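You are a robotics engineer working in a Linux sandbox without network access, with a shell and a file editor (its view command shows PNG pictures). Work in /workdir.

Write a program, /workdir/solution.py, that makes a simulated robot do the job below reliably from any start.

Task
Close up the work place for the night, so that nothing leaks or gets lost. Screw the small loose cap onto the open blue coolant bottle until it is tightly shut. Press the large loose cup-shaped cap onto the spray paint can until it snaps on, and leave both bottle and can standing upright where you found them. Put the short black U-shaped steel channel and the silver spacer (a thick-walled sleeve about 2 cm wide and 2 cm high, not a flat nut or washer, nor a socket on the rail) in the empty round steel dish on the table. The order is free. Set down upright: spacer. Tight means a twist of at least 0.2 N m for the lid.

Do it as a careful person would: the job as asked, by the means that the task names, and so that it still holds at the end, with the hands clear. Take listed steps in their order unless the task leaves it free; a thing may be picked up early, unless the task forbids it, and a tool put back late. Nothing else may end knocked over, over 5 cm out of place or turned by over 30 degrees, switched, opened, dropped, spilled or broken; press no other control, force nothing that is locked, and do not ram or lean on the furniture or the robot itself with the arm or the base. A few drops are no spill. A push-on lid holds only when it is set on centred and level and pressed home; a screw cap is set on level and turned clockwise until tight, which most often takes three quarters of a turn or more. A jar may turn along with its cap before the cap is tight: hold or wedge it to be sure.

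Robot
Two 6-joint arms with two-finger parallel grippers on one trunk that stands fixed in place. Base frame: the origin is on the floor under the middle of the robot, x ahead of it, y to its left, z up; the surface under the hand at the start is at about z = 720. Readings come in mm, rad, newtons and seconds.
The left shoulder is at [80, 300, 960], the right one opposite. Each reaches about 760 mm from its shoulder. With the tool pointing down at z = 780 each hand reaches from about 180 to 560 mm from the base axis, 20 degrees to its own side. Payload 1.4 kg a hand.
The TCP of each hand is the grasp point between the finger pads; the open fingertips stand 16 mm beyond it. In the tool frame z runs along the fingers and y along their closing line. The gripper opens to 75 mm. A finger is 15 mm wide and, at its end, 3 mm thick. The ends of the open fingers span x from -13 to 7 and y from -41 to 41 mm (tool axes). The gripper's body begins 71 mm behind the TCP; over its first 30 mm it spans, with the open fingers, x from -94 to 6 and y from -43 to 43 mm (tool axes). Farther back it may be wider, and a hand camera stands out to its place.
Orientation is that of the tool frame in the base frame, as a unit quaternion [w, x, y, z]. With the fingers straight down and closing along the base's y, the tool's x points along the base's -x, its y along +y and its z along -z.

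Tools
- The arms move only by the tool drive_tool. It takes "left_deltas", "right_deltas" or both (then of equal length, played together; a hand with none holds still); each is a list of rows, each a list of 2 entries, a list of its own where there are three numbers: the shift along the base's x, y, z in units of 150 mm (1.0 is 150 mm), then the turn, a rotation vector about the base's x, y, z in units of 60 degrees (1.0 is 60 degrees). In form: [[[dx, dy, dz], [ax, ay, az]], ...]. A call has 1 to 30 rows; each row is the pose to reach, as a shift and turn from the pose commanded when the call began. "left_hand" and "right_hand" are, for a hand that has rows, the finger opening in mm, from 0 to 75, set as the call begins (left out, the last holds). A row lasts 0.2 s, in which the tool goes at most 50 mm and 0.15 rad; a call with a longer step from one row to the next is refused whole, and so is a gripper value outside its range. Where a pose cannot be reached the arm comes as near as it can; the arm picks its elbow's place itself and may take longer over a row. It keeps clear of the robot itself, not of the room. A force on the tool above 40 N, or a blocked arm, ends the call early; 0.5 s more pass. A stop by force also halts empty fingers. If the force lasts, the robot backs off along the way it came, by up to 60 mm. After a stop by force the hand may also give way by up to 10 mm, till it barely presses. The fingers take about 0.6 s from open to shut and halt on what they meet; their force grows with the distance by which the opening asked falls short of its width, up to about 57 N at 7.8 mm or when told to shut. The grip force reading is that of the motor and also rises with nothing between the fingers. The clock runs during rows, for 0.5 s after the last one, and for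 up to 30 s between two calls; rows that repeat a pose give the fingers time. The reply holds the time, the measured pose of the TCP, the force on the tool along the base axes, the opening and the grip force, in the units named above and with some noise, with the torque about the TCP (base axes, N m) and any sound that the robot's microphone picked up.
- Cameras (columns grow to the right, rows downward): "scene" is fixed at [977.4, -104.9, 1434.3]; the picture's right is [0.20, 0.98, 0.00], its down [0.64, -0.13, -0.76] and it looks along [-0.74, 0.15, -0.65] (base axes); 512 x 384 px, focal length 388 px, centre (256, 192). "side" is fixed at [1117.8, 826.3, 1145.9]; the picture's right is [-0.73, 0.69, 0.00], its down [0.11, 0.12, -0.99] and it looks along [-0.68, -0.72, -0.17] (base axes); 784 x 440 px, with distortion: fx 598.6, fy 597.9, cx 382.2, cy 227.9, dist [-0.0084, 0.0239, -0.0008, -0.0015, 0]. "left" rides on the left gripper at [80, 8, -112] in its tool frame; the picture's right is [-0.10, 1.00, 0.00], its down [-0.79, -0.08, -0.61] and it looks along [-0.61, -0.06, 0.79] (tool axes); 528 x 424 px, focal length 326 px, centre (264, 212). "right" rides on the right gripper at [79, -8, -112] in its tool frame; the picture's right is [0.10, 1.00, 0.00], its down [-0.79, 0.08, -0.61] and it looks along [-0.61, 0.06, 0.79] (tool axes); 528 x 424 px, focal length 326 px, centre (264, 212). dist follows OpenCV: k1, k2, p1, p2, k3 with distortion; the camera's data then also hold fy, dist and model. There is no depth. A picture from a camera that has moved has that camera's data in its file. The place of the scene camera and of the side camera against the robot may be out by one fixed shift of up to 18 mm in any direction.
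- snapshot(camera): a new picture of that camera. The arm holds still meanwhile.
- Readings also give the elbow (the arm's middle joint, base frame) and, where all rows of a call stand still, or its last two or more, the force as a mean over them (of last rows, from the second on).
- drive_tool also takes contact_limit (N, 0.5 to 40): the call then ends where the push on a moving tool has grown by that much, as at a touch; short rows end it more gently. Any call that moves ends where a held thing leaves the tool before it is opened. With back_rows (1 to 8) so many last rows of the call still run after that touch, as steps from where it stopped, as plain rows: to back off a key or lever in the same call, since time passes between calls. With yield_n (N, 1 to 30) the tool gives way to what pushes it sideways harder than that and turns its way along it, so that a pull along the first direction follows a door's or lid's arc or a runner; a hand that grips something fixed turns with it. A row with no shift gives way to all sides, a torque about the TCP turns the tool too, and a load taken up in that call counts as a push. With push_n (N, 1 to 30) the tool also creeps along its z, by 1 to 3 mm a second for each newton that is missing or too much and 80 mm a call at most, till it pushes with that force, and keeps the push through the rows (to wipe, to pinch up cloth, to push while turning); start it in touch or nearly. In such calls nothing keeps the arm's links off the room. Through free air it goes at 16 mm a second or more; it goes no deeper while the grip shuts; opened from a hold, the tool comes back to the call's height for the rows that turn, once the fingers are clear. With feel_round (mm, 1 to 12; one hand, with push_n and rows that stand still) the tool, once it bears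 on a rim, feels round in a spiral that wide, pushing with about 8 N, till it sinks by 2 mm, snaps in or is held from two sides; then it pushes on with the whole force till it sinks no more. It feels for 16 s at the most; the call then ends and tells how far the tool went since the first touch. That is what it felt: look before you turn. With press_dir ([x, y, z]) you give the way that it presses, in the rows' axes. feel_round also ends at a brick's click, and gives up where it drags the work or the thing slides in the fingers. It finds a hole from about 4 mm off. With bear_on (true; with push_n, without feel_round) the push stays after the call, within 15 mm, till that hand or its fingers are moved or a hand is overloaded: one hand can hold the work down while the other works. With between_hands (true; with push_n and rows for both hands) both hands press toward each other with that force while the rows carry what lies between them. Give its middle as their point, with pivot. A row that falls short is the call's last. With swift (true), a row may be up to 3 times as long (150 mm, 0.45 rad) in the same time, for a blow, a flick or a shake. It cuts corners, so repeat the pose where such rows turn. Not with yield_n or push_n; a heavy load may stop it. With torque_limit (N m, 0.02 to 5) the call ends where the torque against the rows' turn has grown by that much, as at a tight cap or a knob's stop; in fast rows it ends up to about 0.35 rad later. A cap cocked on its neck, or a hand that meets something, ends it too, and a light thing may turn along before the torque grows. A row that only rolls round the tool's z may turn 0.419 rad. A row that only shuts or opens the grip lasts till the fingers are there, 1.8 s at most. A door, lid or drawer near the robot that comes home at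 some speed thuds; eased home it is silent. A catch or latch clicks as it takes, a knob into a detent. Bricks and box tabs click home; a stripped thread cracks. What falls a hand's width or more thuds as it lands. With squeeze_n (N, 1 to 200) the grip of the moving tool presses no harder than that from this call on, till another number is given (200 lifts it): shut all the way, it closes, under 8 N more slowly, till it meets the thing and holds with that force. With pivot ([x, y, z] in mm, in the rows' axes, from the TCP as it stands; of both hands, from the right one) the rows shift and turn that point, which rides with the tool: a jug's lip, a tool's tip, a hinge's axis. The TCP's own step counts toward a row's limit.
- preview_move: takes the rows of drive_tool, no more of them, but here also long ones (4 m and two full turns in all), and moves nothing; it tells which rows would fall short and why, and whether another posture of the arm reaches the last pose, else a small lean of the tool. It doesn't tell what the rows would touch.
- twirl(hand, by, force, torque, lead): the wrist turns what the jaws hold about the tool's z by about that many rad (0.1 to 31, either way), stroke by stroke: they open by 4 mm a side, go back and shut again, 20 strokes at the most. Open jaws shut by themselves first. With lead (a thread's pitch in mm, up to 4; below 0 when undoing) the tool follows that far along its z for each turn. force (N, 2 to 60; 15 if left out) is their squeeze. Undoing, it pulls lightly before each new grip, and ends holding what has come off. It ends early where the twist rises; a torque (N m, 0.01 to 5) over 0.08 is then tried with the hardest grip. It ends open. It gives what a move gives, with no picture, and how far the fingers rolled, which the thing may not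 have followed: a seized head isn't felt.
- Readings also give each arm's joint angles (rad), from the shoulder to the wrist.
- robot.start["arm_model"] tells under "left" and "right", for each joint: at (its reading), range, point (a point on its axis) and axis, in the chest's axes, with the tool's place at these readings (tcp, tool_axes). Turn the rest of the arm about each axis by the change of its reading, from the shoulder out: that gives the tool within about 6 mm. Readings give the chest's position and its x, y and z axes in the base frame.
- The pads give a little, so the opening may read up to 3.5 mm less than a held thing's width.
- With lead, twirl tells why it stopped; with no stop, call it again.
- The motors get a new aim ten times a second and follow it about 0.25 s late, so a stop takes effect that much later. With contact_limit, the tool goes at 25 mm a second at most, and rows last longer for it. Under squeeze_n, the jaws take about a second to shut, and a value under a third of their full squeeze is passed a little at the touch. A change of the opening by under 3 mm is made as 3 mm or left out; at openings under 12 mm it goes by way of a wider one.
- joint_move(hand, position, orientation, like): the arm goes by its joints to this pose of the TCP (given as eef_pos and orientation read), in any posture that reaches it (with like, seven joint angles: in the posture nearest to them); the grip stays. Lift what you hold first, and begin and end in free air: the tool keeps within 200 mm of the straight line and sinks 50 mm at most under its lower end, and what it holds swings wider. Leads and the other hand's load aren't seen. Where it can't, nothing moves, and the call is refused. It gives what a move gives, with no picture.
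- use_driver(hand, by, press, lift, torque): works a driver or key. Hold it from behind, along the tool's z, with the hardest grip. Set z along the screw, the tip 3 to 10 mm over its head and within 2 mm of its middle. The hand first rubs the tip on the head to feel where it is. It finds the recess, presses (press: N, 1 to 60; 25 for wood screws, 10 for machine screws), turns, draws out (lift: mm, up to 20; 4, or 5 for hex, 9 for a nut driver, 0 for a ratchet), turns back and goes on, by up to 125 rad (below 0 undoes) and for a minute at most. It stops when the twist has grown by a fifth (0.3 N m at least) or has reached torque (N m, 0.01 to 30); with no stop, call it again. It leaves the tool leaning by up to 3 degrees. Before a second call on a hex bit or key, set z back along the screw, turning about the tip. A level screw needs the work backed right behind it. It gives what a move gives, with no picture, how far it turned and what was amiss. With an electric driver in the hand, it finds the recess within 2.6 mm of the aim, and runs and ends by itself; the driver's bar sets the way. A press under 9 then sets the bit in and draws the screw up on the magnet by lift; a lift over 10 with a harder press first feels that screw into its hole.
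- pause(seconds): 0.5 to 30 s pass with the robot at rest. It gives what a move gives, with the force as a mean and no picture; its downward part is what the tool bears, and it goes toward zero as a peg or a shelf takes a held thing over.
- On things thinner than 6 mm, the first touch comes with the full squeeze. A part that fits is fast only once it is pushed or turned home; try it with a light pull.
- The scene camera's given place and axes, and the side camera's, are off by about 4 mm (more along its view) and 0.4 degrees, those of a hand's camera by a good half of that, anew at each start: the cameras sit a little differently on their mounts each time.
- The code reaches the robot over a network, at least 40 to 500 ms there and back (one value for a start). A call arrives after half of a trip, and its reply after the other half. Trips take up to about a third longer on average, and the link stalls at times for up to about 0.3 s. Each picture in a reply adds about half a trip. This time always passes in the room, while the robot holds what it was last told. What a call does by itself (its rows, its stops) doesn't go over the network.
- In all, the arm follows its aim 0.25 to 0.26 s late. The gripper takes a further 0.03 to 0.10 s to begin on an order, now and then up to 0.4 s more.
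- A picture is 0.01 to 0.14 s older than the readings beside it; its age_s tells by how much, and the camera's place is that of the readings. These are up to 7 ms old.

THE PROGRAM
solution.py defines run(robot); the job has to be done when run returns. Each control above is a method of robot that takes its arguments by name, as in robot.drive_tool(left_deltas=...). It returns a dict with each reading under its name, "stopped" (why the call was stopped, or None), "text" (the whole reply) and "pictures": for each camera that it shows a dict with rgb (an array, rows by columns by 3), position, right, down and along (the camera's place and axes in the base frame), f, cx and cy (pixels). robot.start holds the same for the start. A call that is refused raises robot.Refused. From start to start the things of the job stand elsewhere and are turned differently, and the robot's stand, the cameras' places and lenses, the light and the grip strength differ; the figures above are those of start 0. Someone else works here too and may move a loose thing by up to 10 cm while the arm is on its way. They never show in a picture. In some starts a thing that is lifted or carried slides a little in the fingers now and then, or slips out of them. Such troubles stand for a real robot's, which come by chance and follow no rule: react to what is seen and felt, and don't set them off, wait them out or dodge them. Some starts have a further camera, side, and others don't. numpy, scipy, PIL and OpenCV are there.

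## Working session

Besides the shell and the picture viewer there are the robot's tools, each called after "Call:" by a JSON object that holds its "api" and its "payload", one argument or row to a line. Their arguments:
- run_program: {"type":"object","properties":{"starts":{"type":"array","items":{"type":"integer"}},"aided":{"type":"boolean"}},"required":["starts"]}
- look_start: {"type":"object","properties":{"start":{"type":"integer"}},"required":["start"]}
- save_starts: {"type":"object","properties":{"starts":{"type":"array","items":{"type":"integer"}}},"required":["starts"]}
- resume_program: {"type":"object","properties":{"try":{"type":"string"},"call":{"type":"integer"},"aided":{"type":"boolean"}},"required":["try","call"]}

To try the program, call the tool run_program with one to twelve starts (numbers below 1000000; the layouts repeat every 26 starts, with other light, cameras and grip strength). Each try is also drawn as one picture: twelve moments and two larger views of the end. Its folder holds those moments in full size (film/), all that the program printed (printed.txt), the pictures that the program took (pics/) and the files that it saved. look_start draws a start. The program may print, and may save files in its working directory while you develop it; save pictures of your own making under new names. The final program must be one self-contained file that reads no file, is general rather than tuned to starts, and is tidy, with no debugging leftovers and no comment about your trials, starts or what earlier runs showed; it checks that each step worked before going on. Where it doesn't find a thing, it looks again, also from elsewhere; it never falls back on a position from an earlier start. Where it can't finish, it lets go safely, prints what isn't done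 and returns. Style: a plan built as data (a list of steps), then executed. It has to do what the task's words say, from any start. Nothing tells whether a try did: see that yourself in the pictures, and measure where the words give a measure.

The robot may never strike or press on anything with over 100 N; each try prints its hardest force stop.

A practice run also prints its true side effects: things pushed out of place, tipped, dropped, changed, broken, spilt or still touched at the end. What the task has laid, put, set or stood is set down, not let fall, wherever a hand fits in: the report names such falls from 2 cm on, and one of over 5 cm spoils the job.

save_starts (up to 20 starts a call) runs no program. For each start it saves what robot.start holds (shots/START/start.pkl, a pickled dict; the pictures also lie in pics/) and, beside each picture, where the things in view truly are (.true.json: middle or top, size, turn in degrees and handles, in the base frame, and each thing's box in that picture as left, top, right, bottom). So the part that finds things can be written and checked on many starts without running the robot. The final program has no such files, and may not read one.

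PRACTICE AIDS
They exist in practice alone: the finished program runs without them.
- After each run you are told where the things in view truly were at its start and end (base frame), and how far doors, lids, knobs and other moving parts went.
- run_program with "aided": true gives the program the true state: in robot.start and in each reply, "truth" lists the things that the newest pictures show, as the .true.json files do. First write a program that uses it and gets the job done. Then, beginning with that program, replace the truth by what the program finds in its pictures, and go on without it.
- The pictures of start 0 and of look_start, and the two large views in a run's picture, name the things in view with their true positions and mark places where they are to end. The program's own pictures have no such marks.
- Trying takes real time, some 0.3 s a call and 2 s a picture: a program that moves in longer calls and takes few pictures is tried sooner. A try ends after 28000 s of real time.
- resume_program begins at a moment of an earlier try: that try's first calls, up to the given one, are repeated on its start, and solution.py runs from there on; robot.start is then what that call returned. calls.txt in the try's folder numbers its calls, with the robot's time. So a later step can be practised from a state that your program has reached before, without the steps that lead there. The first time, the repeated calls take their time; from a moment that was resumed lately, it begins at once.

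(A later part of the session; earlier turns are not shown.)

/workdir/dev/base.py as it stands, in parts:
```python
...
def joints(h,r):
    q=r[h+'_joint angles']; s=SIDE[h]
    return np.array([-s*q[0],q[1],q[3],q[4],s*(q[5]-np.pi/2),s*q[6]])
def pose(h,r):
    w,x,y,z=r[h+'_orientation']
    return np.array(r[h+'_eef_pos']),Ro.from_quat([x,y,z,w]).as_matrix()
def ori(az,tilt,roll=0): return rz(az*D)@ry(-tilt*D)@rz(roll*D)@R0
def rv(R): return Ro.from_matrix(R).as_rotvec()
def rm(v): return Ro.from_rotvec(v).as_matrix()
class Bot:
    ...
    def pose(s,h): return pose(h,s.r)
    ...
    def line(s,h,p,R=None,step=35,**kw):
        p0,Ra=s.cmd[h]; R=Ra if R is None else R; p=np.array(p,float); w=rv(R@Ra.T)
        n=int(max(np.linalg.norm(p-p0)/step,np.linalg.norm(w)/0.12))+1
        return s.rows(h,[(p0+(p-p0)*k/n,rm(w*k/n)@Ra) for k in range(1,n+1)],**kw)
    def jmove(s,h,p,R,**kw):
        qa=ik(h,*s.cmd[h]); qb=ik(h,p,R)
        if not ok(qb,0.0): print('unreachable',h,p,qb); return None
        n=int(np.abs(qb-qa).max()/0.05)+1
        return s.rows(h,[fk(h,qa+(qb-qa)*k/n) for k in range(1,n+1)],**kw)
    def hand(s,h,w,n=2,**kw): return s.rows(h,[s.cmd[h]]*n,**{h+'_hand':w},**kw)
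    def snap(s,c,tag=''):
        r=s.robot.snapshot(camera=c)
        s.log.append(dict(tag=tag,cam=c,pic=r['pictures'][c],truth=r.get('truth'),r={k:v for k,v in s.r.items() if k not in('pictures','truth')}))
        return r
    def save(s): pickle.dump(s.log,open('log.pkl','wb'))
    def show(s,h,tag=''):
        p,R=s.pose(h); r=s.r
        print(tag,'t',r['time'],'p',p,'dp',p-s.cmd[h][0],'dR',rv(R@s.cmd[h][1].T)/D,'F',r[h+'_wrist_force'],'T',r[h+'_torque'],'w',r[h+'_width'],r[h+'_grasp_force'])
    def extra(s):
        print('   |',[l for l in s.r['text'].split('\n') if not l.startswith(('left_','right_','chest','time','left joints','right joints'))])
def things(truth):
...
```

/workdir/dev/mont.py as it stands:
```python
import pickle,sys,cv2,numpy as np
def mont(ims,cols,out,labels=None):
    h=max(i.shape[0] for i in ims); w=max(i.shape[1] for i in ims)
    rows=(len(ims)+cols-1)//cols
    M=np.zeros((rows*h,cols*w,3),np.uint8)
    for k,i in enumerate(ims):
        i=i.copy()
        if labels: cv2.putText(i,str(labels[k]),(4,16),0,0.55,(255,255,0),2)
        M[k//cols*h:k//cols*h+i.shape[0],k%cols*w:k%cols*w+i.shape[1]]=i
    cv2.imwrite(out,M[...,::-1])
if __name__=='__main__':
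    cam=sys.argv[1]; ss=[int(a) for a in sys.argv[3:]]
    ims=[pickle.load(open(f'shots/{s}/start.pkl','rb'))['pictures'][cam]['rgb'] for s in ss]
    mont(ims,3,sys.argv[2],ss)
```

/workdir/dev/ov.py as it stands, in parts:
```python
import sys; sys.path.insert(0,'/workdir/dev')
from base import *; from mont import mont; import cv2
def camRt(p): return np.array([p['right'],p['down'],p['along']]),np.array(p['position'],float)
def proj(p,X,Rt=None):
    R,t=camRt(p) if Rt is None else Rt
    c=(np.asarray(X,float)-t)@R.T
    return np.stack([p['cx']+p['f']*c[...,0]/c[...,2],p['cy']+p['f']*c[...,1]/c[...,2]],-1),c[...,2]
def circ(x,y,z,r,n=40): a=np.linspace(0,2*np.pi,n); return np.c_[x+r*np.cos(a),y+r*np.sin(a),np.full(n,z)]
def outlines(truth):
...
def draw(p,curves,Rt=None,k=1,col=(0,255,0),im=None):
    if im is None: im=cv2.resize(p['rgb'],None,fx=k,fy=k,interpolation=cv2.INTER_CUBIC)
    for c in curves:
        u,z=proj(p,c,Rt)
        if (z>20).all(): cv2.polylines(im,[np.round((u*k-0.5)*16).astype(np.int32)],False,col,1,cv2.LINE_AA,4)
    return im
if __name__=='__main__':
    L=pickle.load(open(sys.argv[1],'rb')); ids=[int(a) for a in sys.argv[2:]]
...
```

View /workdir/v/a.png

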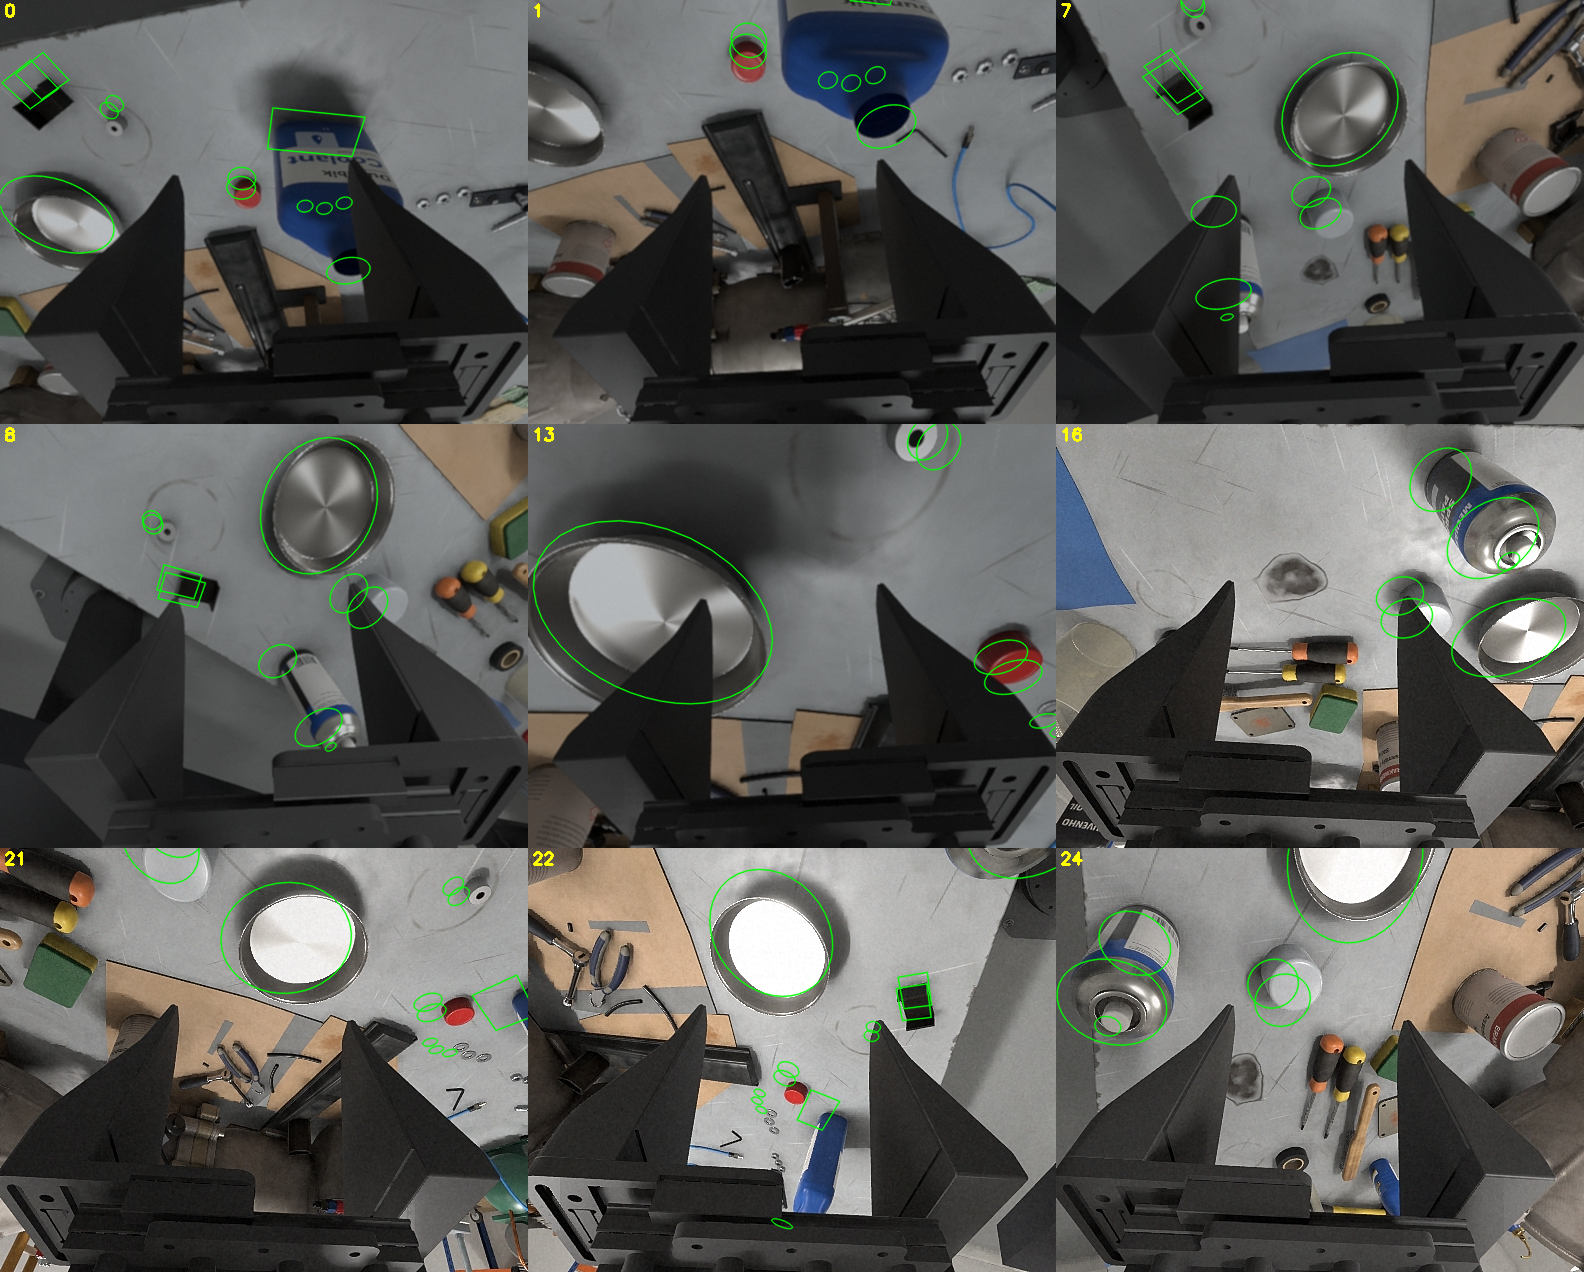

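```bash
cd /workdir; cat > dev/ba0.py <<'E'
import sys; sys.path.insert(0,'/workdir/dev')
from ov import *
from scipy.optimize import least_squares
from scipy.sparse import lil_matrix, coo_matrix
import scipy.sparse as sp, scipy.sparse.linalg as sl
def gmask(cam):
    m=np.full((424,528),255,np.uint8)
    P={'left':[(0,300),(100,232),(170,160),(192,170),(196,345),(255,345),(255,305),(345,300),(335,145),(360,145),(528,290),(528,424),(0,424)],
       'right':[(0,300),(165,150),(190,150),(180,305),(270,315),(272,360),(335,362),(335,165),(365,160),(528,310),(528,424),(0,424)]}[cam]
    cv2.fillPoly(m,[np.array(P,np.int32)],0); return m
def feats(l):
    g=cv2.cvtColor(l['pic']['rgb'],cv2.COLOR_RGB2GRAY)
    g=cv2.createCLAHE(2.0,(4,4)).apply(g)
    k,d=cv2.SIFT_create(1500,contrastThreshold=0.015).detectAndCompute(g,gmask(l['cam']) if l['cam'] in SIDE else None)
    d=np.sqrt(d/d.sum(1,keepdims=True))
    return np.array([p.pt for p in k])+0.25,d.astype(np.float32)
def norm(p,u): return np.c_[(u[:,0]-p['cx'])/p['f'],(u[:,1]-p['cy'])/p['f'],np.ones(len(u))]
def tracks(L):
    F=[feats(l) for l in L]; par={}
    def find(a):
        while par.setdefault(a,a)!=a: a=par[a]
        return a
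    for i in range(len(L)):
        for j in range(i):
            S=F[i][1]@F[j][1].T; a=S.argmax(1); s=np.sort(S,1)[:,-2:]
            dd=np.sqrt(np.maximum(2-2*s,0)); good=np.nonzero((dd[:,1]<0.8*dd[:,0])&(S.argmax(0)[a]==np.arange(len(a))))[0]
            if len(good)<15: continue
            x=norm(L[i]['pic'],F[i][0][good])[:,:2]; y=norm(L[j]['pic'],F[j][0][a[good]])[:,:2]
            E,m=cv2.findEssentialMat(x,y,np.eye(3),cv2.USAC_MAGSAC,0.999,1.0/326)
            if m is None or m.sum()<15: continue
            for g in good[m.ravel()>0]: par[find((i,g))]=find((j,a[g]))
    T={}
    for k in list(par): T.setdefault(find(k),[]).append(k)
    T=[t for t in T.values() if len({i for i,_ in t})==len(t)]
    return [[(i,F[i][0][g]) for i,g in t] for t in T]
def tri(L,Rt,t):
    A=np.zeros((3,3)); b=np.zeros(3); ds=[]
    for i,u in t:
        d=(norm(L[i]['pic'],u[None])@Rt[i][0])[0]; d/=np.linalg.norm(d); P=np.eye(3)-np.outer(d,d); A+=P; b+=P@Rt[i][1]; ds.append(d)
    ds=np.array(ds)
    return np.linalg.solve(A+1e-9*np.eye(3),b),np.arccos(np.clip((ds@ds.T).min(),-1,1))
def skew(v): 
    S=np.zeros(v.shape[:-1]+(3,3)); S[...,0,1]=-v[...,2];S[...,0,2]=v[...,1];S[...,1,0]=v[...,2];S[...,1,2]=-v[...,0];S[...,2,0]=-v[...,1];S[...,2,1]=v[...,0]; return S
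def ba(L,T,fixed=[],it=40,Rt=None):
    Rt0=[(Ro.from_matrix(camRt(l['pic'])[0]).as_matrix(),camRt(l['pic'])[1]) for l in L]
    Rt=Rt or Rt0
    X=[tri(L,Rt,t) for t in T]
    keep=[k for k,(x,a) in enumerate(X) if a>8*D and 600<x[2]<1200 and abs(x[0]-600)<700 and abs(x[1])<1200]
    T=[T[k] for k in keep]; X=np.array([X[k][0] for k in keep]+[x for x,_ in fixed]).reshape(-1,3); nf=len(keep); T=T+[t for _,t in fixed]
    ci=np.array([i for t in T for i,_ in t]); pi=np.array([k for k,t in enumerate(T) for _ in t]); U=np.array([norm(L[i]['pic'],u[None])[0,:2] for t in T for i,u in t])
    Rs=np.array([r for r,_ in Rt]); ts=np.array([t for _,t in Rt]); n=len(L)
    for k in range(it):
        d=X[pi]-ts[ci]; c=np.einsum('nij,nj->ni',Rs[ci],d); c[:,2]=np.maximum(c[:,2],20); e=(c[:,:2]/c[:,2:]-U)*326
        Jc=np.zeros((len(c),2,3)); Jc[:,0,0]=Jc[:,1,1]=1/c[:,2]; Jc[:,:,2]=-c[:,:2]/c[:,2:]**2; Jd=326*Jc@Rs[ci]
        s=max(0.7,15*0.7**k); w=1/np.sqrt(1+(e**2).sum(1)/s**2)/s*np.where(pi>=nf,2,1)
        J=np.concatenate([Jd@skew(d),-Jd,Jd],2)*w[:,None,None]
        cols=np.c_[ci[:,None]*6+np.arange(6),6*n+pi[:,None]*3+np.arange(3)]
        A=coo_matrix((J.ravel(),(np.repeat(np.arange(2*len(c)),9),np.repeat(cols,2,0).ravel())),shape=(2*len(c),6*n+3*len(X))).tocsr()
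        pw=np.r_[np.tile([1/(8*D)]*3+[1/25]*3,n),np.full(3*nf,1e-2),np.full(3*len(fixed),3.)]**2
        pr=np.r_[np.concatenate([np.r_[rv(Rs[i].T@Rt0[i][0]),ts[i]-Rt0[i][1]] for i in range(n)]),np.zeros(3*nf),np.array([X[nf+j]-fixed[j][0] for j in range(len(fixed))]).ravel()]
        dx=sl.spsolve((A.T@A+sp.diags(pw)).tocsc(),-A.T@(e*w[:,None]).ravel()-pw*pr,permc_spec='MMD_AT_PLUS_A')
        for i in range(n): Rs[i]=Rs[i]@rm(dx[6*i:6*i+3]).T; ts[i]+=dx[6*i+3:6*i+6]
        X+=dx[6*n:].reshape(-1,3)
    en=np.linalg.norm(e,axis=1)
    print('obs',len(en),'median',np.median(en),'inl',(en<1.5).mean(),'per cam',[int(((ci==i)&(en<1.5)).sum()) for i in range(n)])
    if fixed: print('anchor err',np.median(en[pi>=nf]),(X[nf:]-np.array([x for x,_ in fixed])).round(1).tolist())
    return list(zip(Rs,ts)),X
if __name__=='__main__':
    L=pickle.load(open(sys.argv[1],'rb')); T=tracks(L); print(len(T))
    Rt,X=ba(L,T); Rt,X=ba(L,T,Rt=Rt)
    pickle.dump((Rt,T),open(sys.argv[1]+'.ba','wb'))
    ids=[0,1,7,8,13,16,21,22,24]
    mont([draw(L[i]['pic'],outlines(L[i]['truth']),Rt[i]) for i in ids],3,'/workdir/v/a.png',ids)
E
time python3 dev/ba0.py runs/004_start10/log.pkl
```

```text
1848
obs 2222 median 0.2928727646896205 inl 0.905940594059406 per cam [31, 60, 93, 103, 201, 148, 103, 59, 28, 103, 186, 12, 11, 0, 184, 27, 4, 30, 63, 71, 122, 69, 44, 80, 4, 4, 101, 15, 0, 0, 54, 3]
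obs 2232 median 0.29054948090621774 inl 0.9041218637992832 per cam [28, 58, 92, 101, 200, 135, 100, 59, 31, 105, 188, 12, 11, 0, 176, 25, 4, 33, 70, 67, 135, 71, 48, 79, 4, 5, 99, 15, 0, 0, 63, 4]
real	0m15.815s
user	0m25.690s
sys	0m0.279s
```

View /workdir/v/a.png

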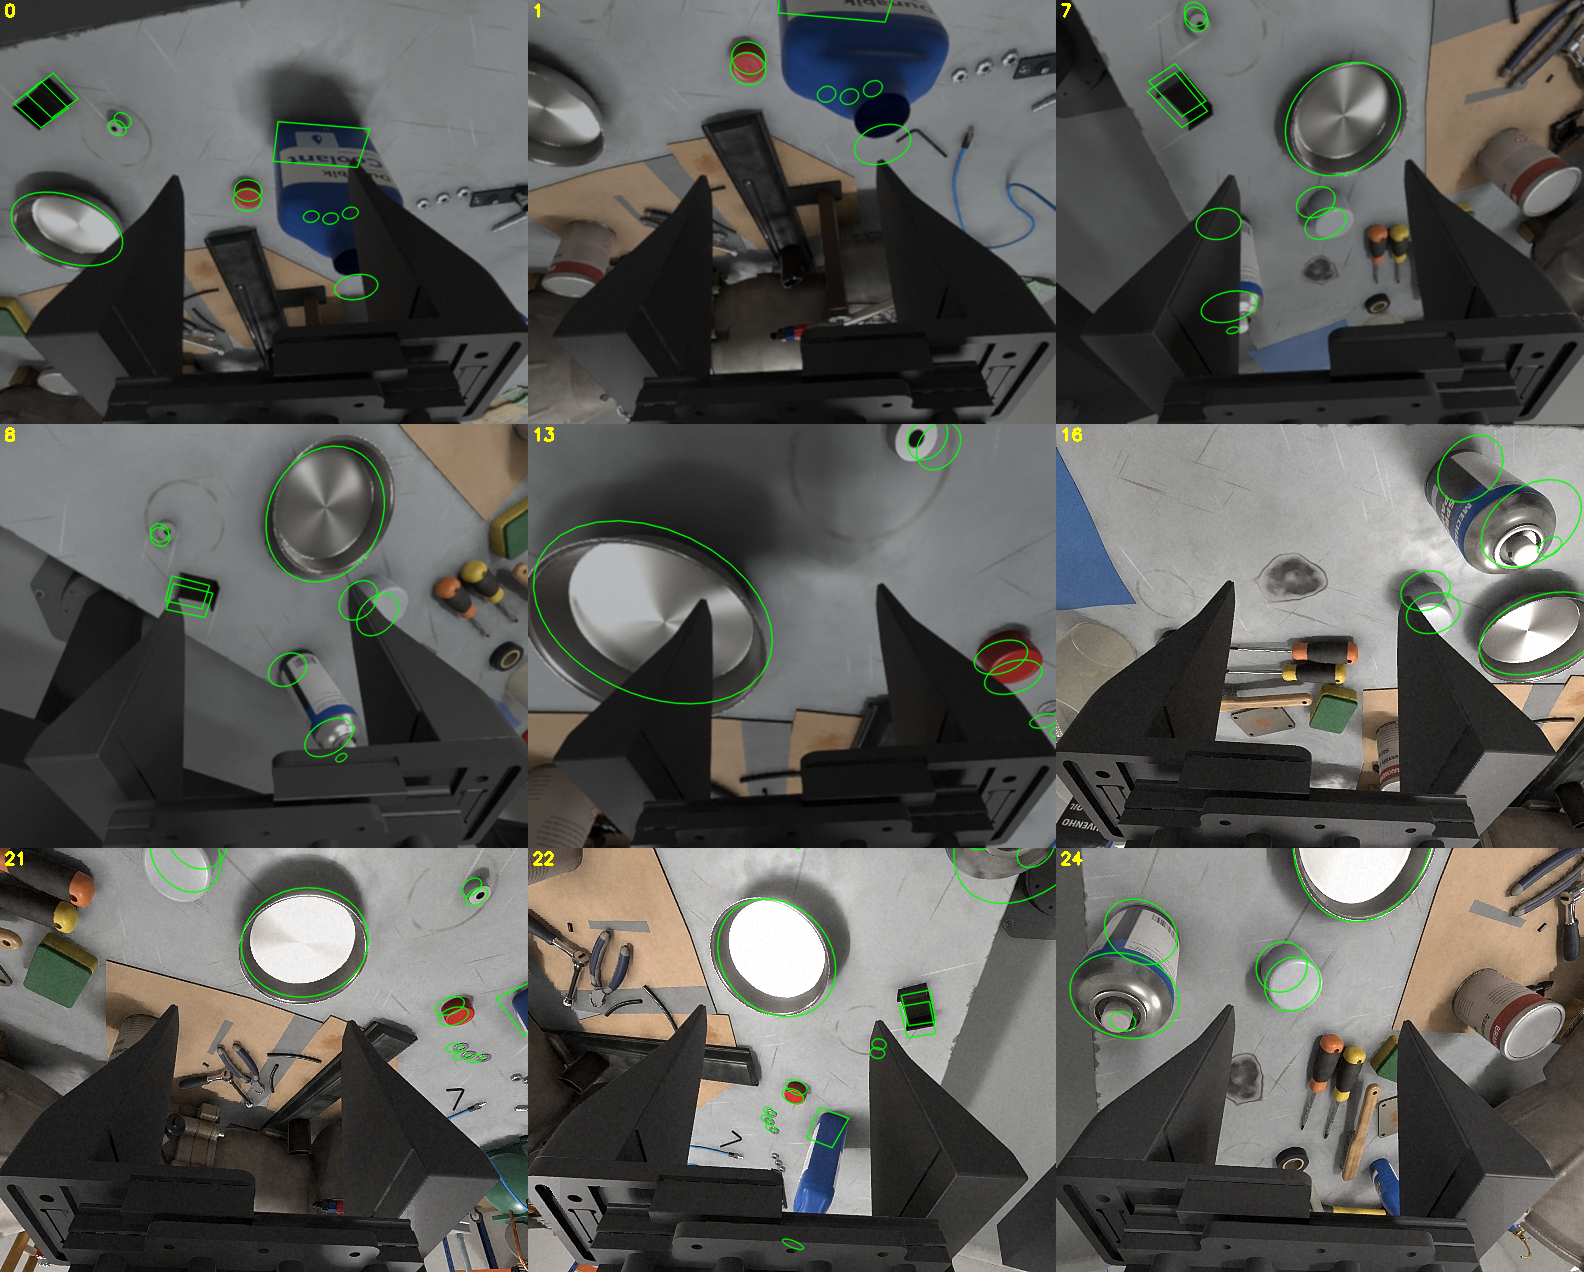

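```bash
cd /workdir; cat > dev/ba1.py <<'E'
from ba0 import *
from scipy.ndimage import map_coordinates as mc
def grad(p):
    g=np.log(p['rgb'].astype(np.float32)+12); g=cv2.GaussianBlur(g,(0,0),0.8)
    return cv2.Sobel(g,cv2.CV_32F,1,0)/8,cv2.Sobel(g,cv2.CV_32F,0,1)/8
def anchors(truth):
    A=[]
    for t in truth:
        n=t['name']
        if 'foot_top_z' not in t: continue
        x,y,z=t['centre']; z1=t['foot_top_z'][1]
        if n=='washer': A.append(((x,y,z1-.4),[(12,0),(6.5,0)]))
        if n=='steel spacer': A.append(((x,y,z1),[(9.5,0),(3.3,0)]))
        if n=='lid' and t['size'][0]<50: A.append(((x,y,z1),[(19,0),(19.7,-21.5)]))
        if n=='steel parts dish': A.append(((x,y,z1),[(74.5,0)]))
    return A
def locate(l,Rt,c,rings,G,rad):
    p=l['pic']; U=[];N=[]
    for r,dz in rings:
        u,z=proj(p,circ(c[0],c[1],c[2]+dz,r,41),Rt)
        if (z<30).any(): return None
        t=np.roll(u[:-1],-1,0)-np.roll(u[:-1],1,0); U.append(u[:-1]); N.append(np.c_[t[:,1],-t[:,0]]/np.linalg.norm(t,axis=1)[:,None])
    U=np.vstack(U);N=np.vstack(N); m=gmask(l['cam'])
    vis=mc(m,U[:,::-1].T-.5,order=0)>0
    if vis.mean()<0.9: return None
    o=np.zeros(2)
    for step,n in((1,rad),(0.2,5)):
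        S=o+step*np.stack(np.meshgrid(np.arange(-n,n+1),np.arange(-n,n+1)),-1).reshape(-1,2)
        P=(U[None]+S[:,None]-.5)[...,::-1].transpose(2,0,1)
        v=np.sqrt(sum((mc(G[0][...,k],P,order=1)*N[:,0]+mc(G[1][...,k],P,order=1)*N[:,1])**2 for k in range(3)))
        sc=np.sqrt(v).mean(1); o=S[sc.argmax()]
    return proj(p,np.array(c),Rt)[0]+o,sc.max()
def anchor(L,T,Rt,rads=(12,8,4)):
    G=[grad(l['pic']) for l in L]; A=anchors(L[-1]['truth'])
    for rad in rads:
        fx=[]
        for c,rings in A:
            t=[(i,r[0]) for i,l in enumerate(L) for r in [locate(l,Rt[i],c,rings,G[i],rad)] if r is not None and r[1]>0.2]
            if t: fx.append((np.array(c,float),t))
        Rt,X=ba(L,T,fx,Rt=Rt,it=25)
    return Rt,fx
def errors(L,Rt):
    for i,l in enumerate(L):
        h=l['cam']; p,R=pose(h,l['r']); Rc,tc=camRt(l['pic']); Rc=Ro.from_matrix(Rc).as_matrix()
        dR=Rt[i][0].T@Rc; pt=Rt[i][1]+dR@(p-tc); q=joints(h,l['r']); qt=ik(h,pt,dR@R)
        print(i,h,'q',(q/D).round(0),'dp',(pt-p).round(1),'dR',(rv(dR)/D).round(1),'tool',(R.T@rv(dR)/D).round(1),'dq',None if qt is None else ((qt-q)/D).round(1))
if __name__=='__main__':
    L=pickle.load(open(sys.argv[1],'rb')); Rt,T=pickle.load(open(sys.argv[1]+'.ba','rb'))
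    Rt,fx=anchor(L,T,Rt); errors(L,Rt)
    pickle.dump((Rt,T),open(sys.argv[1]+'.ba1','wb'))
    ids=[0,1,7,8,13,16,21,22,24]
    mont([draw(L[i]['pic'],outlines(L[i]['truth']),Rt[i]) for i in ids],3,'/workdir/v/a.png',ids)
E
cd dev; time python3 ba1.py ../runs/004_start10/log.pkl
```

```text
obs 2280 median 0.30348524847105485 inl 0.8929824561403509 per cam [32, 59, 95, 102, 200, 136, 97, 60, 34, 109, 187, 11, 10, 1, 177, 29, 4, 33, 71, 67, 130, 67, 52, 82, 4, 7, 99, 14, 0, 0, 63, 4]
anchor err 0.3739573358287448 [[-0.0, -0.2, 0.1], [-0.2, -0.1, -0.3], [0.1, 0.0, -0.3], [0.0, -0.0, 0.1], [0.1, 0.1, 0.3], [0.0, 0.2, 0.1]]
obs 2256 median 0.3030932110041545 inl 0.900709219858156 per cam [33, 59, 93, 101, 199, 136, 99, 59, 31, 113, 185, 11, 10, 1, 176, 29, 4, 30, 70, 68, 132, 73, 48, 80, 4, 5, 102, 16, 0, 0, 62, 3]
anchor err 0.20264465965479028 [[0.0, -0.2, 0.0], [-0.3, -0.0, -0.0], [0.1, 0.1, -0.1], [-0.1, -0.0, -0.0], [0.2, 0.0, 0.2], [0.0, 0.1, 0.0]]
obs 2263 median 0.30248251840373436 inl 0.900574458683164 per cam [33, 61, 92, 102, 200, 138, 103, 57, 27, 113, 185, 11, 10, 0, 177, 29, 3, 29, 65, 67, 129, 77, 52, 84, 4, 5, 102, 16, 0, 0, 66, 1]
anchor err 0.18760334764314876 [[-0.0, -0.3, -0.0], [-0.2, 0.1, 0.0], [0.0, 0.1, -0.2], [-0.1, -0.0, -0.0], [0.2, -0.0, 0.2], [0.0, 0.2, 0.0]]
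0 left q [-0. 10. 89. 77. -0. -0.] dp [-1.5  0.3 -4.2] dR [ 0.5  1.8 -3. ] tool [-0.3  1.8  3. ] dq [-0.5  1.3 -0.3  0.9  0.3 -2.6]
1 left q [-0. 18. 77. 66. -0.  0.] dp [-1.1  0.6  1.4] dR [ 1.6  2.7 -2.5] tool [-0.7  2.7  2.9] dq [-0.6  2.6 -4.1  4.3  0.9 -2.4]
2 left q [-0. 27. 69. 50. -0.  0.] dp [-0.1 -1.8 -6.2] dR [ 2.4  2.2 -2.3] tool [-0.7  2.3  3.2] dq [-0.8  2.2 -2.9  2.8  1.2 -2.5]
3 left q [-0. 34. 61. 40.  0.  0.] dp [-0.2 -1.8 -7.8] dR [ 2.8  2.2 -1.5] tool [-1.   2.3  3.1] dq [-0.8  2.4 -3.2  3.2  1.4 -2.5]
4 left q [-16.  35.  61.  39.   0.   0.] dp [ 2.9  1.6 -6.1] dR [ 3.6  1.7 -1.7] tool [-1.   2.6  3.4] dq [-0.4  3.4 -5.6  4.7  1.3 -3. ]
5 left q [-27.  31.  59.  70.   0.  -0.] dp [ 3.5  4.2 -2.1] dR [ 3.   1.5 -2.8] tool [-1.   2.7  3.3] dq [-0.1  3.9 -6.   4.8  1.  -3.3]
6 left q [-22.  26.  69.  67.  -2.  54.] dp [ -4.3   2.5 -12.8] dR [ 3.3  0.6 -3.2] tool [-2.5 -0.2  3.9] dq [-0.8  0.7  1.  -0.   1.9 -3.1]
7 left q [-32.  25.  69.  66.   2. -54.] dp [ 2.1 -0.7 -2.3] dR [ 3.4  1.  -2.7] tool [1.3 2.5 3.3] dq [-0.7  2.8 -3.7  3.4  1.6 -2.6]
8 left q [-34.  18.  81.  61.   2. -94.] dp [ 4.3  1.8 -5.6] dR [ 2.4  1.8 -2.8] tool [ 2.7 -0.1  3.1] dq [ 0.5  2.5 -2.8  2.9 -0.1 -3.5]
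9 left q [-21.  18.  81.  61.  -2.  94.] dp [ -4.5   3.3 -10.6] dR [ 2.8  1.2 -3.1] tool [-2.1 -1.2  3.6] dq [-0.3  1.2 -0.2  1.1  1.2 -3.3]
10 left q [-33.  37.  54.  49.  -0.   0.] dp [ 3.2  2.6 -9.6] dR [ 4.   0.2 -1.9] tool [-1.3  2.4  3.5] dq [-0.4  3.1 -3.9  3.2  1.7 -3.2]
11 left q [-31.  60.  52.  37.  -0.   0.] dp [ 4.3  4.7 -4.4] dR [ 3.2  1.6 -3.1] tool [-0.1  3.   3.6] dq [  0.3   5.3 -10.1   8.    0.1  -3.9]
12 left q [-30.  62.  45.  68.   0.  -0.] dp [-24.4 -12.4  23.7] dR [ 2.6  2.2 -1. ] tool [-1.   3.2  1.1] dq [-3.1 -0.4 -4.2  7.9  1.2  2. ]
13 left q [-26.  59.  55.  62.  -0.  46.] dp [ 0. -0.  0.] dR [ 0. -0. -0.] tool [ 0. -0.  0.] dq [-0.   0.  -0.1  0.1 -0.   0. ]
14 left q [-30.  39.  48.  69.   0.   1.] dp [ 2.9  4.6 -5.4] dR [ 3.4  1.1 -2.6] tool [-1.2  2.6  3.4] dq [-0.   4.  -6.2  4.7  1.2 -3.3]
15 left q [-1. 10. 89. 76.  0.  0.] dp [-1.3 -1.3 -2.9] dR [ 0.7  1.9 -3.2] tool [-0.4  1.9  3.2] dq [-0.9  1.5 -0.9  1.4  0.5 -2.2]
16 right q [ 0. 10. 89. 77. -0. -0.] dp [ -2.2 -10.3  -3.2] dR [-1.4  1.1 -4. ] tool [1.7 1.1 3.9] dq [-1.5  0.6  0.2  0.4 -1.6 -2.4]
17 right q [ 0. 17. 78. 65. -0. -0.] dp [-1.5 -3.  -4.2] dR [-0.8  1.4 -4.7] tool [2.3 1.4 4.1] dq [-0.   1.  -0.6  1.1 -2.2 -4.1]
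18 right q [-0. 26. 69. 50.  0.  0.] dp [ 0.8 -5.  -7.2] dR [ 1.2  1.5 -4.4] tool [1.6 1.5 4.3] dq [-0.5  1.6 -1.2  1.2 -1.2 -3.8]
19 right q [-0. 35. 61. 40.  0.  0.] dp [-4.7  7.5 -6.9] dR [ 1.6  1.4 -5.8] tool [2.9 1.4 5.2] dq [ 1.4  0.2  0.4  1.  -3.7 -6.3]
20 right q [16. 35. 61. 39. -0. -0.] dp [-2.1  0.6 -7.8] dR [ 1.   1.9 -5. ] tool [2.5 1.5 4.6] dq [ 0.5  1.  -0.7  1.4 -2.7 -5. ]
21 right q [27. 31. 60. 70.  0. -0.] dp [-1.4 -4.6 -4. ] dR [-1.9  0.9 -5.1] tool [2.9 1.7 4.4] dq [ 0.3  0.9 -0.8  1.6 -3.  -4.7]
22 right q [33. 25. 69. 66. -2. 54.] dp [-7.  -7.5 -4.4] dR [-1.9  0.5 -5.2] tool [0.5 3.4 4.4] dq [ 0.5 -0.1  0.9  0.9 -3.1 -5.1]
23 right q [ 22.  25.  69.  66.   2. -55.] dp [ 2.2 -6.6 -5.7] dR [-1.8  1.1 -4.8] tool [ 2.9 -1.4  4.2] dq [-0.1  0.7 -0.2  1.1 -2.7 -4.1]
24 right q [ 21.  19.  81.  61.   2. -93.] dp [-11.4  -5.9  -7. ] dR [-2.  -0.2 -5.2] tool [ 0.2 -3.6  4.3] dq [ 1.4 -3.4  5.5 -1.5 -4.  -5.6]
25 right q [34. 18. 81. 61. -2. 93.] dp [ -7.1 -21.7 -13.3] dR [ 0.5  0.  -4.5] tool [0.1 1.1 4.4] dq [-1.7 -3.6  7.6 -4.3 -0.5 -2.7]
26 right q [33. 37. 55. 48. -0.  0.] dp [-0.9 -0.3 -2.8] dR [-0.7  2.3 -5. ] tool [2.6 2.3 4.3] dq [ 0.6  3.  -5.4  4.8 -2.8 -4.6]
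27 right q [31. 61. 51. 38.  0.  0.] dp [ 3.9 -1.5 -3.2] dR [-1.4  2.5 -4.2] tool [2.  2.8 3.7] dq [ -0.1   5.8 -11.3   8.3  -1.8  -3.6]
28 right q [30. 62. 45. 67.  0.  0.] dp [ 0. -0.  0.] dR [0. 0. 0.] tool [0. 0. 0.] dq [-0.1 -0.   0.1 -0.1  0.   0.1]
29 right q [ 26.  58.  55.  62.   0. -46.] dp [ 0. -0.  0.] dR [0. 0. 0.] tool [0. 0. 0.] dq [-0.   0.2 -0.3  0.2 -0.  -0. ]
30 right q [30. 39. 48. 69. -0. -1.] dp [-2.8 -4.1 -7.5] dR [-1.4  0.9 -5.3] tool [2.9 1.4 4.5] dq [ 0.3  0.   1.4  0.2 -3.  -4.9]
31 right q [ 0. 10. 89. 77. -0. -0.] dp [ 21.8 -10.9  -1.4] dR [-2.2  5.3 -2.6] tool [2.4 5.3 2.4] dq [ -1.   10.1 -11.9   7.   -2.3  -1.4]
real	0m5.926s
user	0m5.696s
sys	0m0.403s
```

```bash
cd /workdir; cat > solution.py <<'E'
import sys; sys.path.insert(0,'/workdir/dev')
from base import *
E_=rm(np.array([-0.8,2.3,3.2])*D)
def T(b,*ns):
    th=things(b.r['truth'])
    for n in ns: print('     ',n,{k:v for k,v in th[n].items() if k not in('name','size')})
    return th
def settle(b,h,p,n=2):
    for k in range(n): b.line(h,b.cmd[h][0]+p-b.pose(h)[0])
def run(robot):
    b=Bot(robot); h='left'
    b.line(h,b.cmd[h][0]+[0,0,110])
    b.jmove(h,[350,300,1000],ori(0,5)); b.snap(h); b.r['truth']=b.log[-1]['truth']
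    R=ori(-6,0)@E_.T
    b.jmove(h,[480,230,1000],ori(-8,18)@E_.T)
    b.jmove(h,[520,230,830],R); b.snap(h,'cap')
    b.line(h,[538,248,785],R,left_hand=60); b.snap(h,'cap'); b.show(h)
    b.line(h,[538,248,750],R); b.snap(h,'cap'); b.show(h)
    b.line(h,[538,248,735],R,contact_limit=8); b.show(h,'down'); b.extra(); b.snap(h,'cap')
    b.hand(h,0,n=1,squeeze_n=25); b.show(h,'shut'); b.extra(); b.snap(h,'held'); T(b,'cap')
    b.line(h,[530,240,800]); b.show(h,'lift'); T(b,'cap')
    b.line(h,[470,230,900]); b.jmove(h,[440,260,1000],ori(0,12)@E_.T)
    b.jmove(h,[465,355,985],ori(8,4)@E_.T); b.show(h); b.snap(h,'neck'); T(b,'cap','bottle')
    b.jmove(h,[478,355,965],ori(8,0)@E_.T); b.show(h); b.snap(h,'neck'); T(b,'cap','bottle')
    b.snap('side'); b.snap('scene')
    b.save()
E
```

```text
(no output)
```

Call:
{"api": "run_program", "payload": {
  "starts": [10],
  "aided": true
}}

```text
start 10: the program ran to its end; ended at 27 s after 22 calls; force stops 0; side effects: motor oil/cap is still touched; picture: runs/005_start10/film.png
truly, at the start (base frame, mm): coolant bottle middle [478.0, 355.0, 831.0], turned -102.0 degrees; spray can middle [364.0, -166.0, 809.0], turned 15.0 degrees; steel channel middle [373.0, 43.0, 733.0], turned -67.0 degrees; dish top [552.0, -14.0, 734.0], turned 14.0 degrees; steel spacer middle [412.0, 113.0, 730.0], turned -25.0 degrees; lid middle [520.0, -170.0, 746.0], turned -90.0 degrees; cross screwdriver middle [615.0, -350.0, 735.0], turned -86.0 degrees; flat screwdriver middle [665.0, -370.0, 735.0], turned -83.0 degrees; nut middle [595.0, 560.0, 724.0], turned -90.0 degrees; nut middle [601.0, 532.0, 724.0], turned -65.0 degrees; nut middle [607.0, 504.0, 724.0], turned -40.0 degrees; socket middle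 [612.0, 636.0, 742.0], turned -90.0 degrees; steel parts dish middle [552.0, -14.0, 741.0], turned 14.0 degrees; insulating tape middle [625.0, -535.0, 729.0], turned -90.0 degrees; socket middle [612.0, 669.0, 742.0], turned -90.0 degrees; socket middle [612.0, 702.0, 742.0], turned -90.0 degrees
truly, at the end (base frame, mm): coolant bottle middle [478.0, 355.0, 831.0], turned -102.0 degrees; spray can middle [364.0, -166.0, 809.0], turned 15.0 degrees; steel channel middle [373.0, 43.0, 733.0], turned -67.0 degrees; dish top [552.0, -14.0, 734.0], turned 14.0 degrees; steel spacer middle [412.0, 113.0, 730.0], turned -25.0 degrees; lid middle [466.0, 351.0, 981.0], turned -76.0 degrees; lid middle [520.0, -170.0, 746.0], turned -90.0 degrees; cross screwdriver middle [615.0, -350.0, 735.0], turned -86.0 degrees; washer middle [600.0, 340.0, 721.0], turned -90.0 degrees; washer middle [600.0, 400.0, 721.0], turned -90.0 degrees; washer middle [608.0, 370.0, 721.0], turned -90.0 degrees; flat screwdriver middle [665.0, -370.0, 735.0], turned -83.0 degrees; nut middle [607.0, 504.0, 724.0], turned -40.0 degrees; nut middle [601.0, 532.0, 724.0], turned -65.0 degrees; steel parts dish middle [552.0, -14.0, 741.0], turned 14.0 degrees; nut middle [595.0, 560.0, 724.0], turned -90.0 degrees
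 t 12.7 p [538.5 247.3 789.4] dp [ 0.5 -0.7  4.4] dR [ 0.11 -0.27  0.17] F [-11.9, 1.7, 0.5] T [0.05, 0.0, 0.06] w 60.1 0.1
 t 14.1 p [541.2 246.3 758.7] dp [ 3.2 -1.7  8.7] dR [ 0.1  -0.73  0.06] F [5.4, -0.6, 1.5] T [0.05, 0.08, 0.05] w 60.1 0.1
down t 15.8 p [540.5 247.1 743.1] dp [ 2.5 -0.9  8.1] dR [ 0.1  -0.73  0.17] F [-0.8, -0.5, 2.7] T [0.05, 0.02, 0.03] w 60.1 0.0
   | []
shut t 18.0 p [537.9 247.7 736.8] dp [-0.1 -0.3  1.8] dR [ 0.11 -0.38  0.05] F [-10.5, 2.0, 2.1] T [-0.06, -0.04, 0.01] w 38.6 25.6
   | []
      cap {'centre': [540.0, 247.0, 731.0], 'yaw': -89.0, 'tilt': 0, 'foot_top_z': [720.0, 742.0]}
lift t 19.5 p [527.5 242.8 791. ] dp [-2.5  2.8 -9. ] dR [ 0.13  0.3  -0.06] F [2.1, 0.8, -1.2] T [0.03, -0.07, -0.06] w 38.4 25.4
      cap {'centre': [530.0, 245.0, 784.0], 'yaw': -89.0, 'tilt': 1, 'foot_top_z': [773.0, 796.0]}
 t 25.7 p [463.4 352.8 987. ] dp [-1.6 -2.2  2. ] dR [ 0.17 -0.4  -0.13] F [-11.3, -1.9, -3.8] T [0.06, -0.06, 0.05] w 38.4 25.4
      cap {'centre': [466.0, 351.0, 981.0], 'yaw': -76.0, 'tilt': 4, 'foot_top_z': [968.0, 994.0]}
      bottle {'centre': [478.0, 355.0, 831.0], 'yaw': -102.0, 'tilt': 0, 'foot_top_z': [720.0, 943.0]}
unreachable left [478, 355, 965] [ 0.14  0.82  0.73  1.55 -0.01  0.05]
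 t 25.7 p [463.4 352.8 987. ] dp [-1.6 -2.2  2. ] dR [ 0.17 -0.4  -0.13] F [-11.3, -1.9, -3.8] T [0.06, -0.06, 0.05] w 38.4 25.4
      cap {'centre': [466.0, 351.0, 981.0], 'yaw': -76.0, 'tilt': 4, 'foot_top_z': [968.0, 994.0]}
      bottle {'centre': [478.0, 355.0, 831.0], 'yaw': -102.0, 'tilt': 0, 'foot_top_z': [720.0, 943.0]}
```

```bash
cd /workdir; cat > dev/vl.py <<'E'
import sys; sys.path.insert(0,'/workdir/dev')
from mont import *
import glob
d=glob.glob(f'/workdir/runs/{int(sys.argv[1]):03d}_*')[0]
L=pickle.load(open(d+'/log.pkl','rb'))
ids=[int(a) for a in sys.argv[2:]] or list(range(len(L)))
k=1 if len(ids)<=9 else 0.72 if len(ids)<=16 else 0.58
mont([cv2.resize(L[i]['pic']['rgb'][:,-528:] if L[i]['cam']=='side' else L[i]['pic']['rgb'],None,fx=k,fy=k,interpolation=cv2.INTER_AREA) for i in ids],3 if k==1 else 4 if k>.7 else 5,'/workdir/v/a.png',[f"{i} {L[i]['tag']}" for i in ids])
E
python3 dev/vl.py 5 1 2 3 5 6 8
```

```text
(no output)
```

View /workdir/v/a.png

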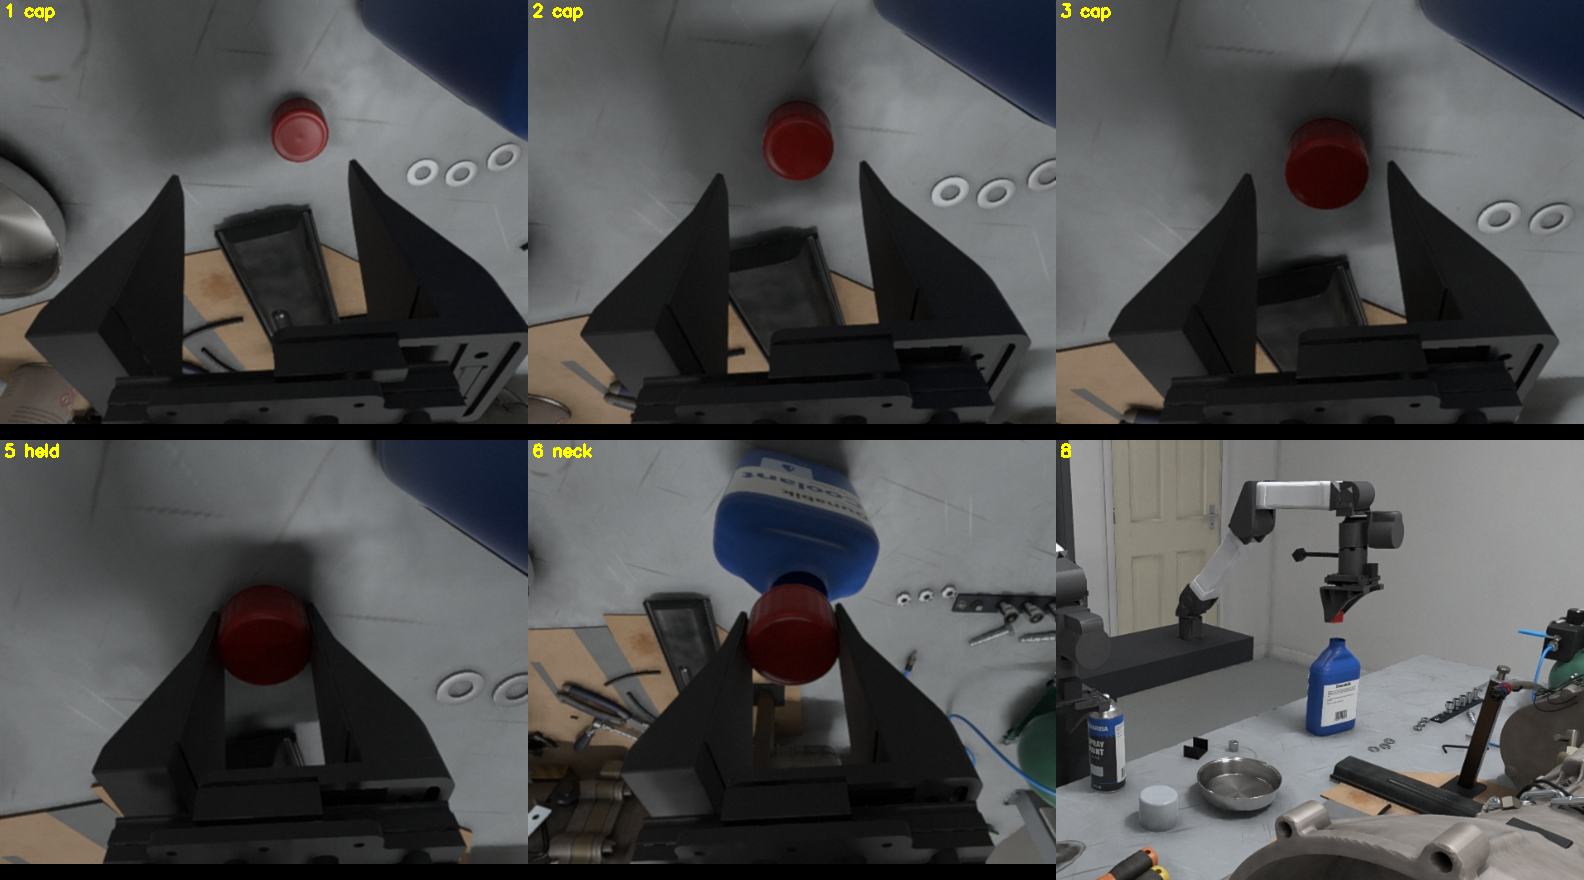

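```bash
cd /workdir; cat > solution.py <<'E'
import sys; sys.path.insert(0,'/workdir/dev')
from base import *
E_=rm(np.array([-0.8,2.3,3.2])*D)
def T(b,*ns):
    th=things(b.r['truth'])
    for n in ns: print('     ',n,{k:v for k,v in th[n].items() if k not in('name','size')})
    return th
def run(robot):
    b=Bot(robot); h='left'; b.hand(h,0,n=1)
    R=ori(8,1)@E_.T
    for z in (963,960,958,958):
        th=things(b.r['truth']); d=np.array([478,355,z])-th['cap']['centre']
        b.line(h,b.cmd[h][0]+d,R); b.show(h); T(b,'cap')
    b.snap(h,'over'); b.snap('side')
    for k in range(8):
        b.line(h,b.cmd[h][0]+[0,0,-4],contact_limit=6); b.show(h,'down'); b.extra(); th=T(b,'cap','bottle')
        if b.r['stopped']: break
    b.snap(h,'on'); b.snap('side')
    for k in range(3):
        b.r=robot.twirl(hand=h,by=3.0,force=20,torque=0.3,lead=3); b.cmd[h]=b.pose(h); b.show(h,'twirl'); b.extra(); T(b,'cap','bottle'); b.snap(h,'tw')
    b.line(h,b.cmd[h][0]+[-10,0,30],left_hand=70); b.snap(h,'end'); b.snap('side')
    b.save()
E
```

```text
(no output)
```

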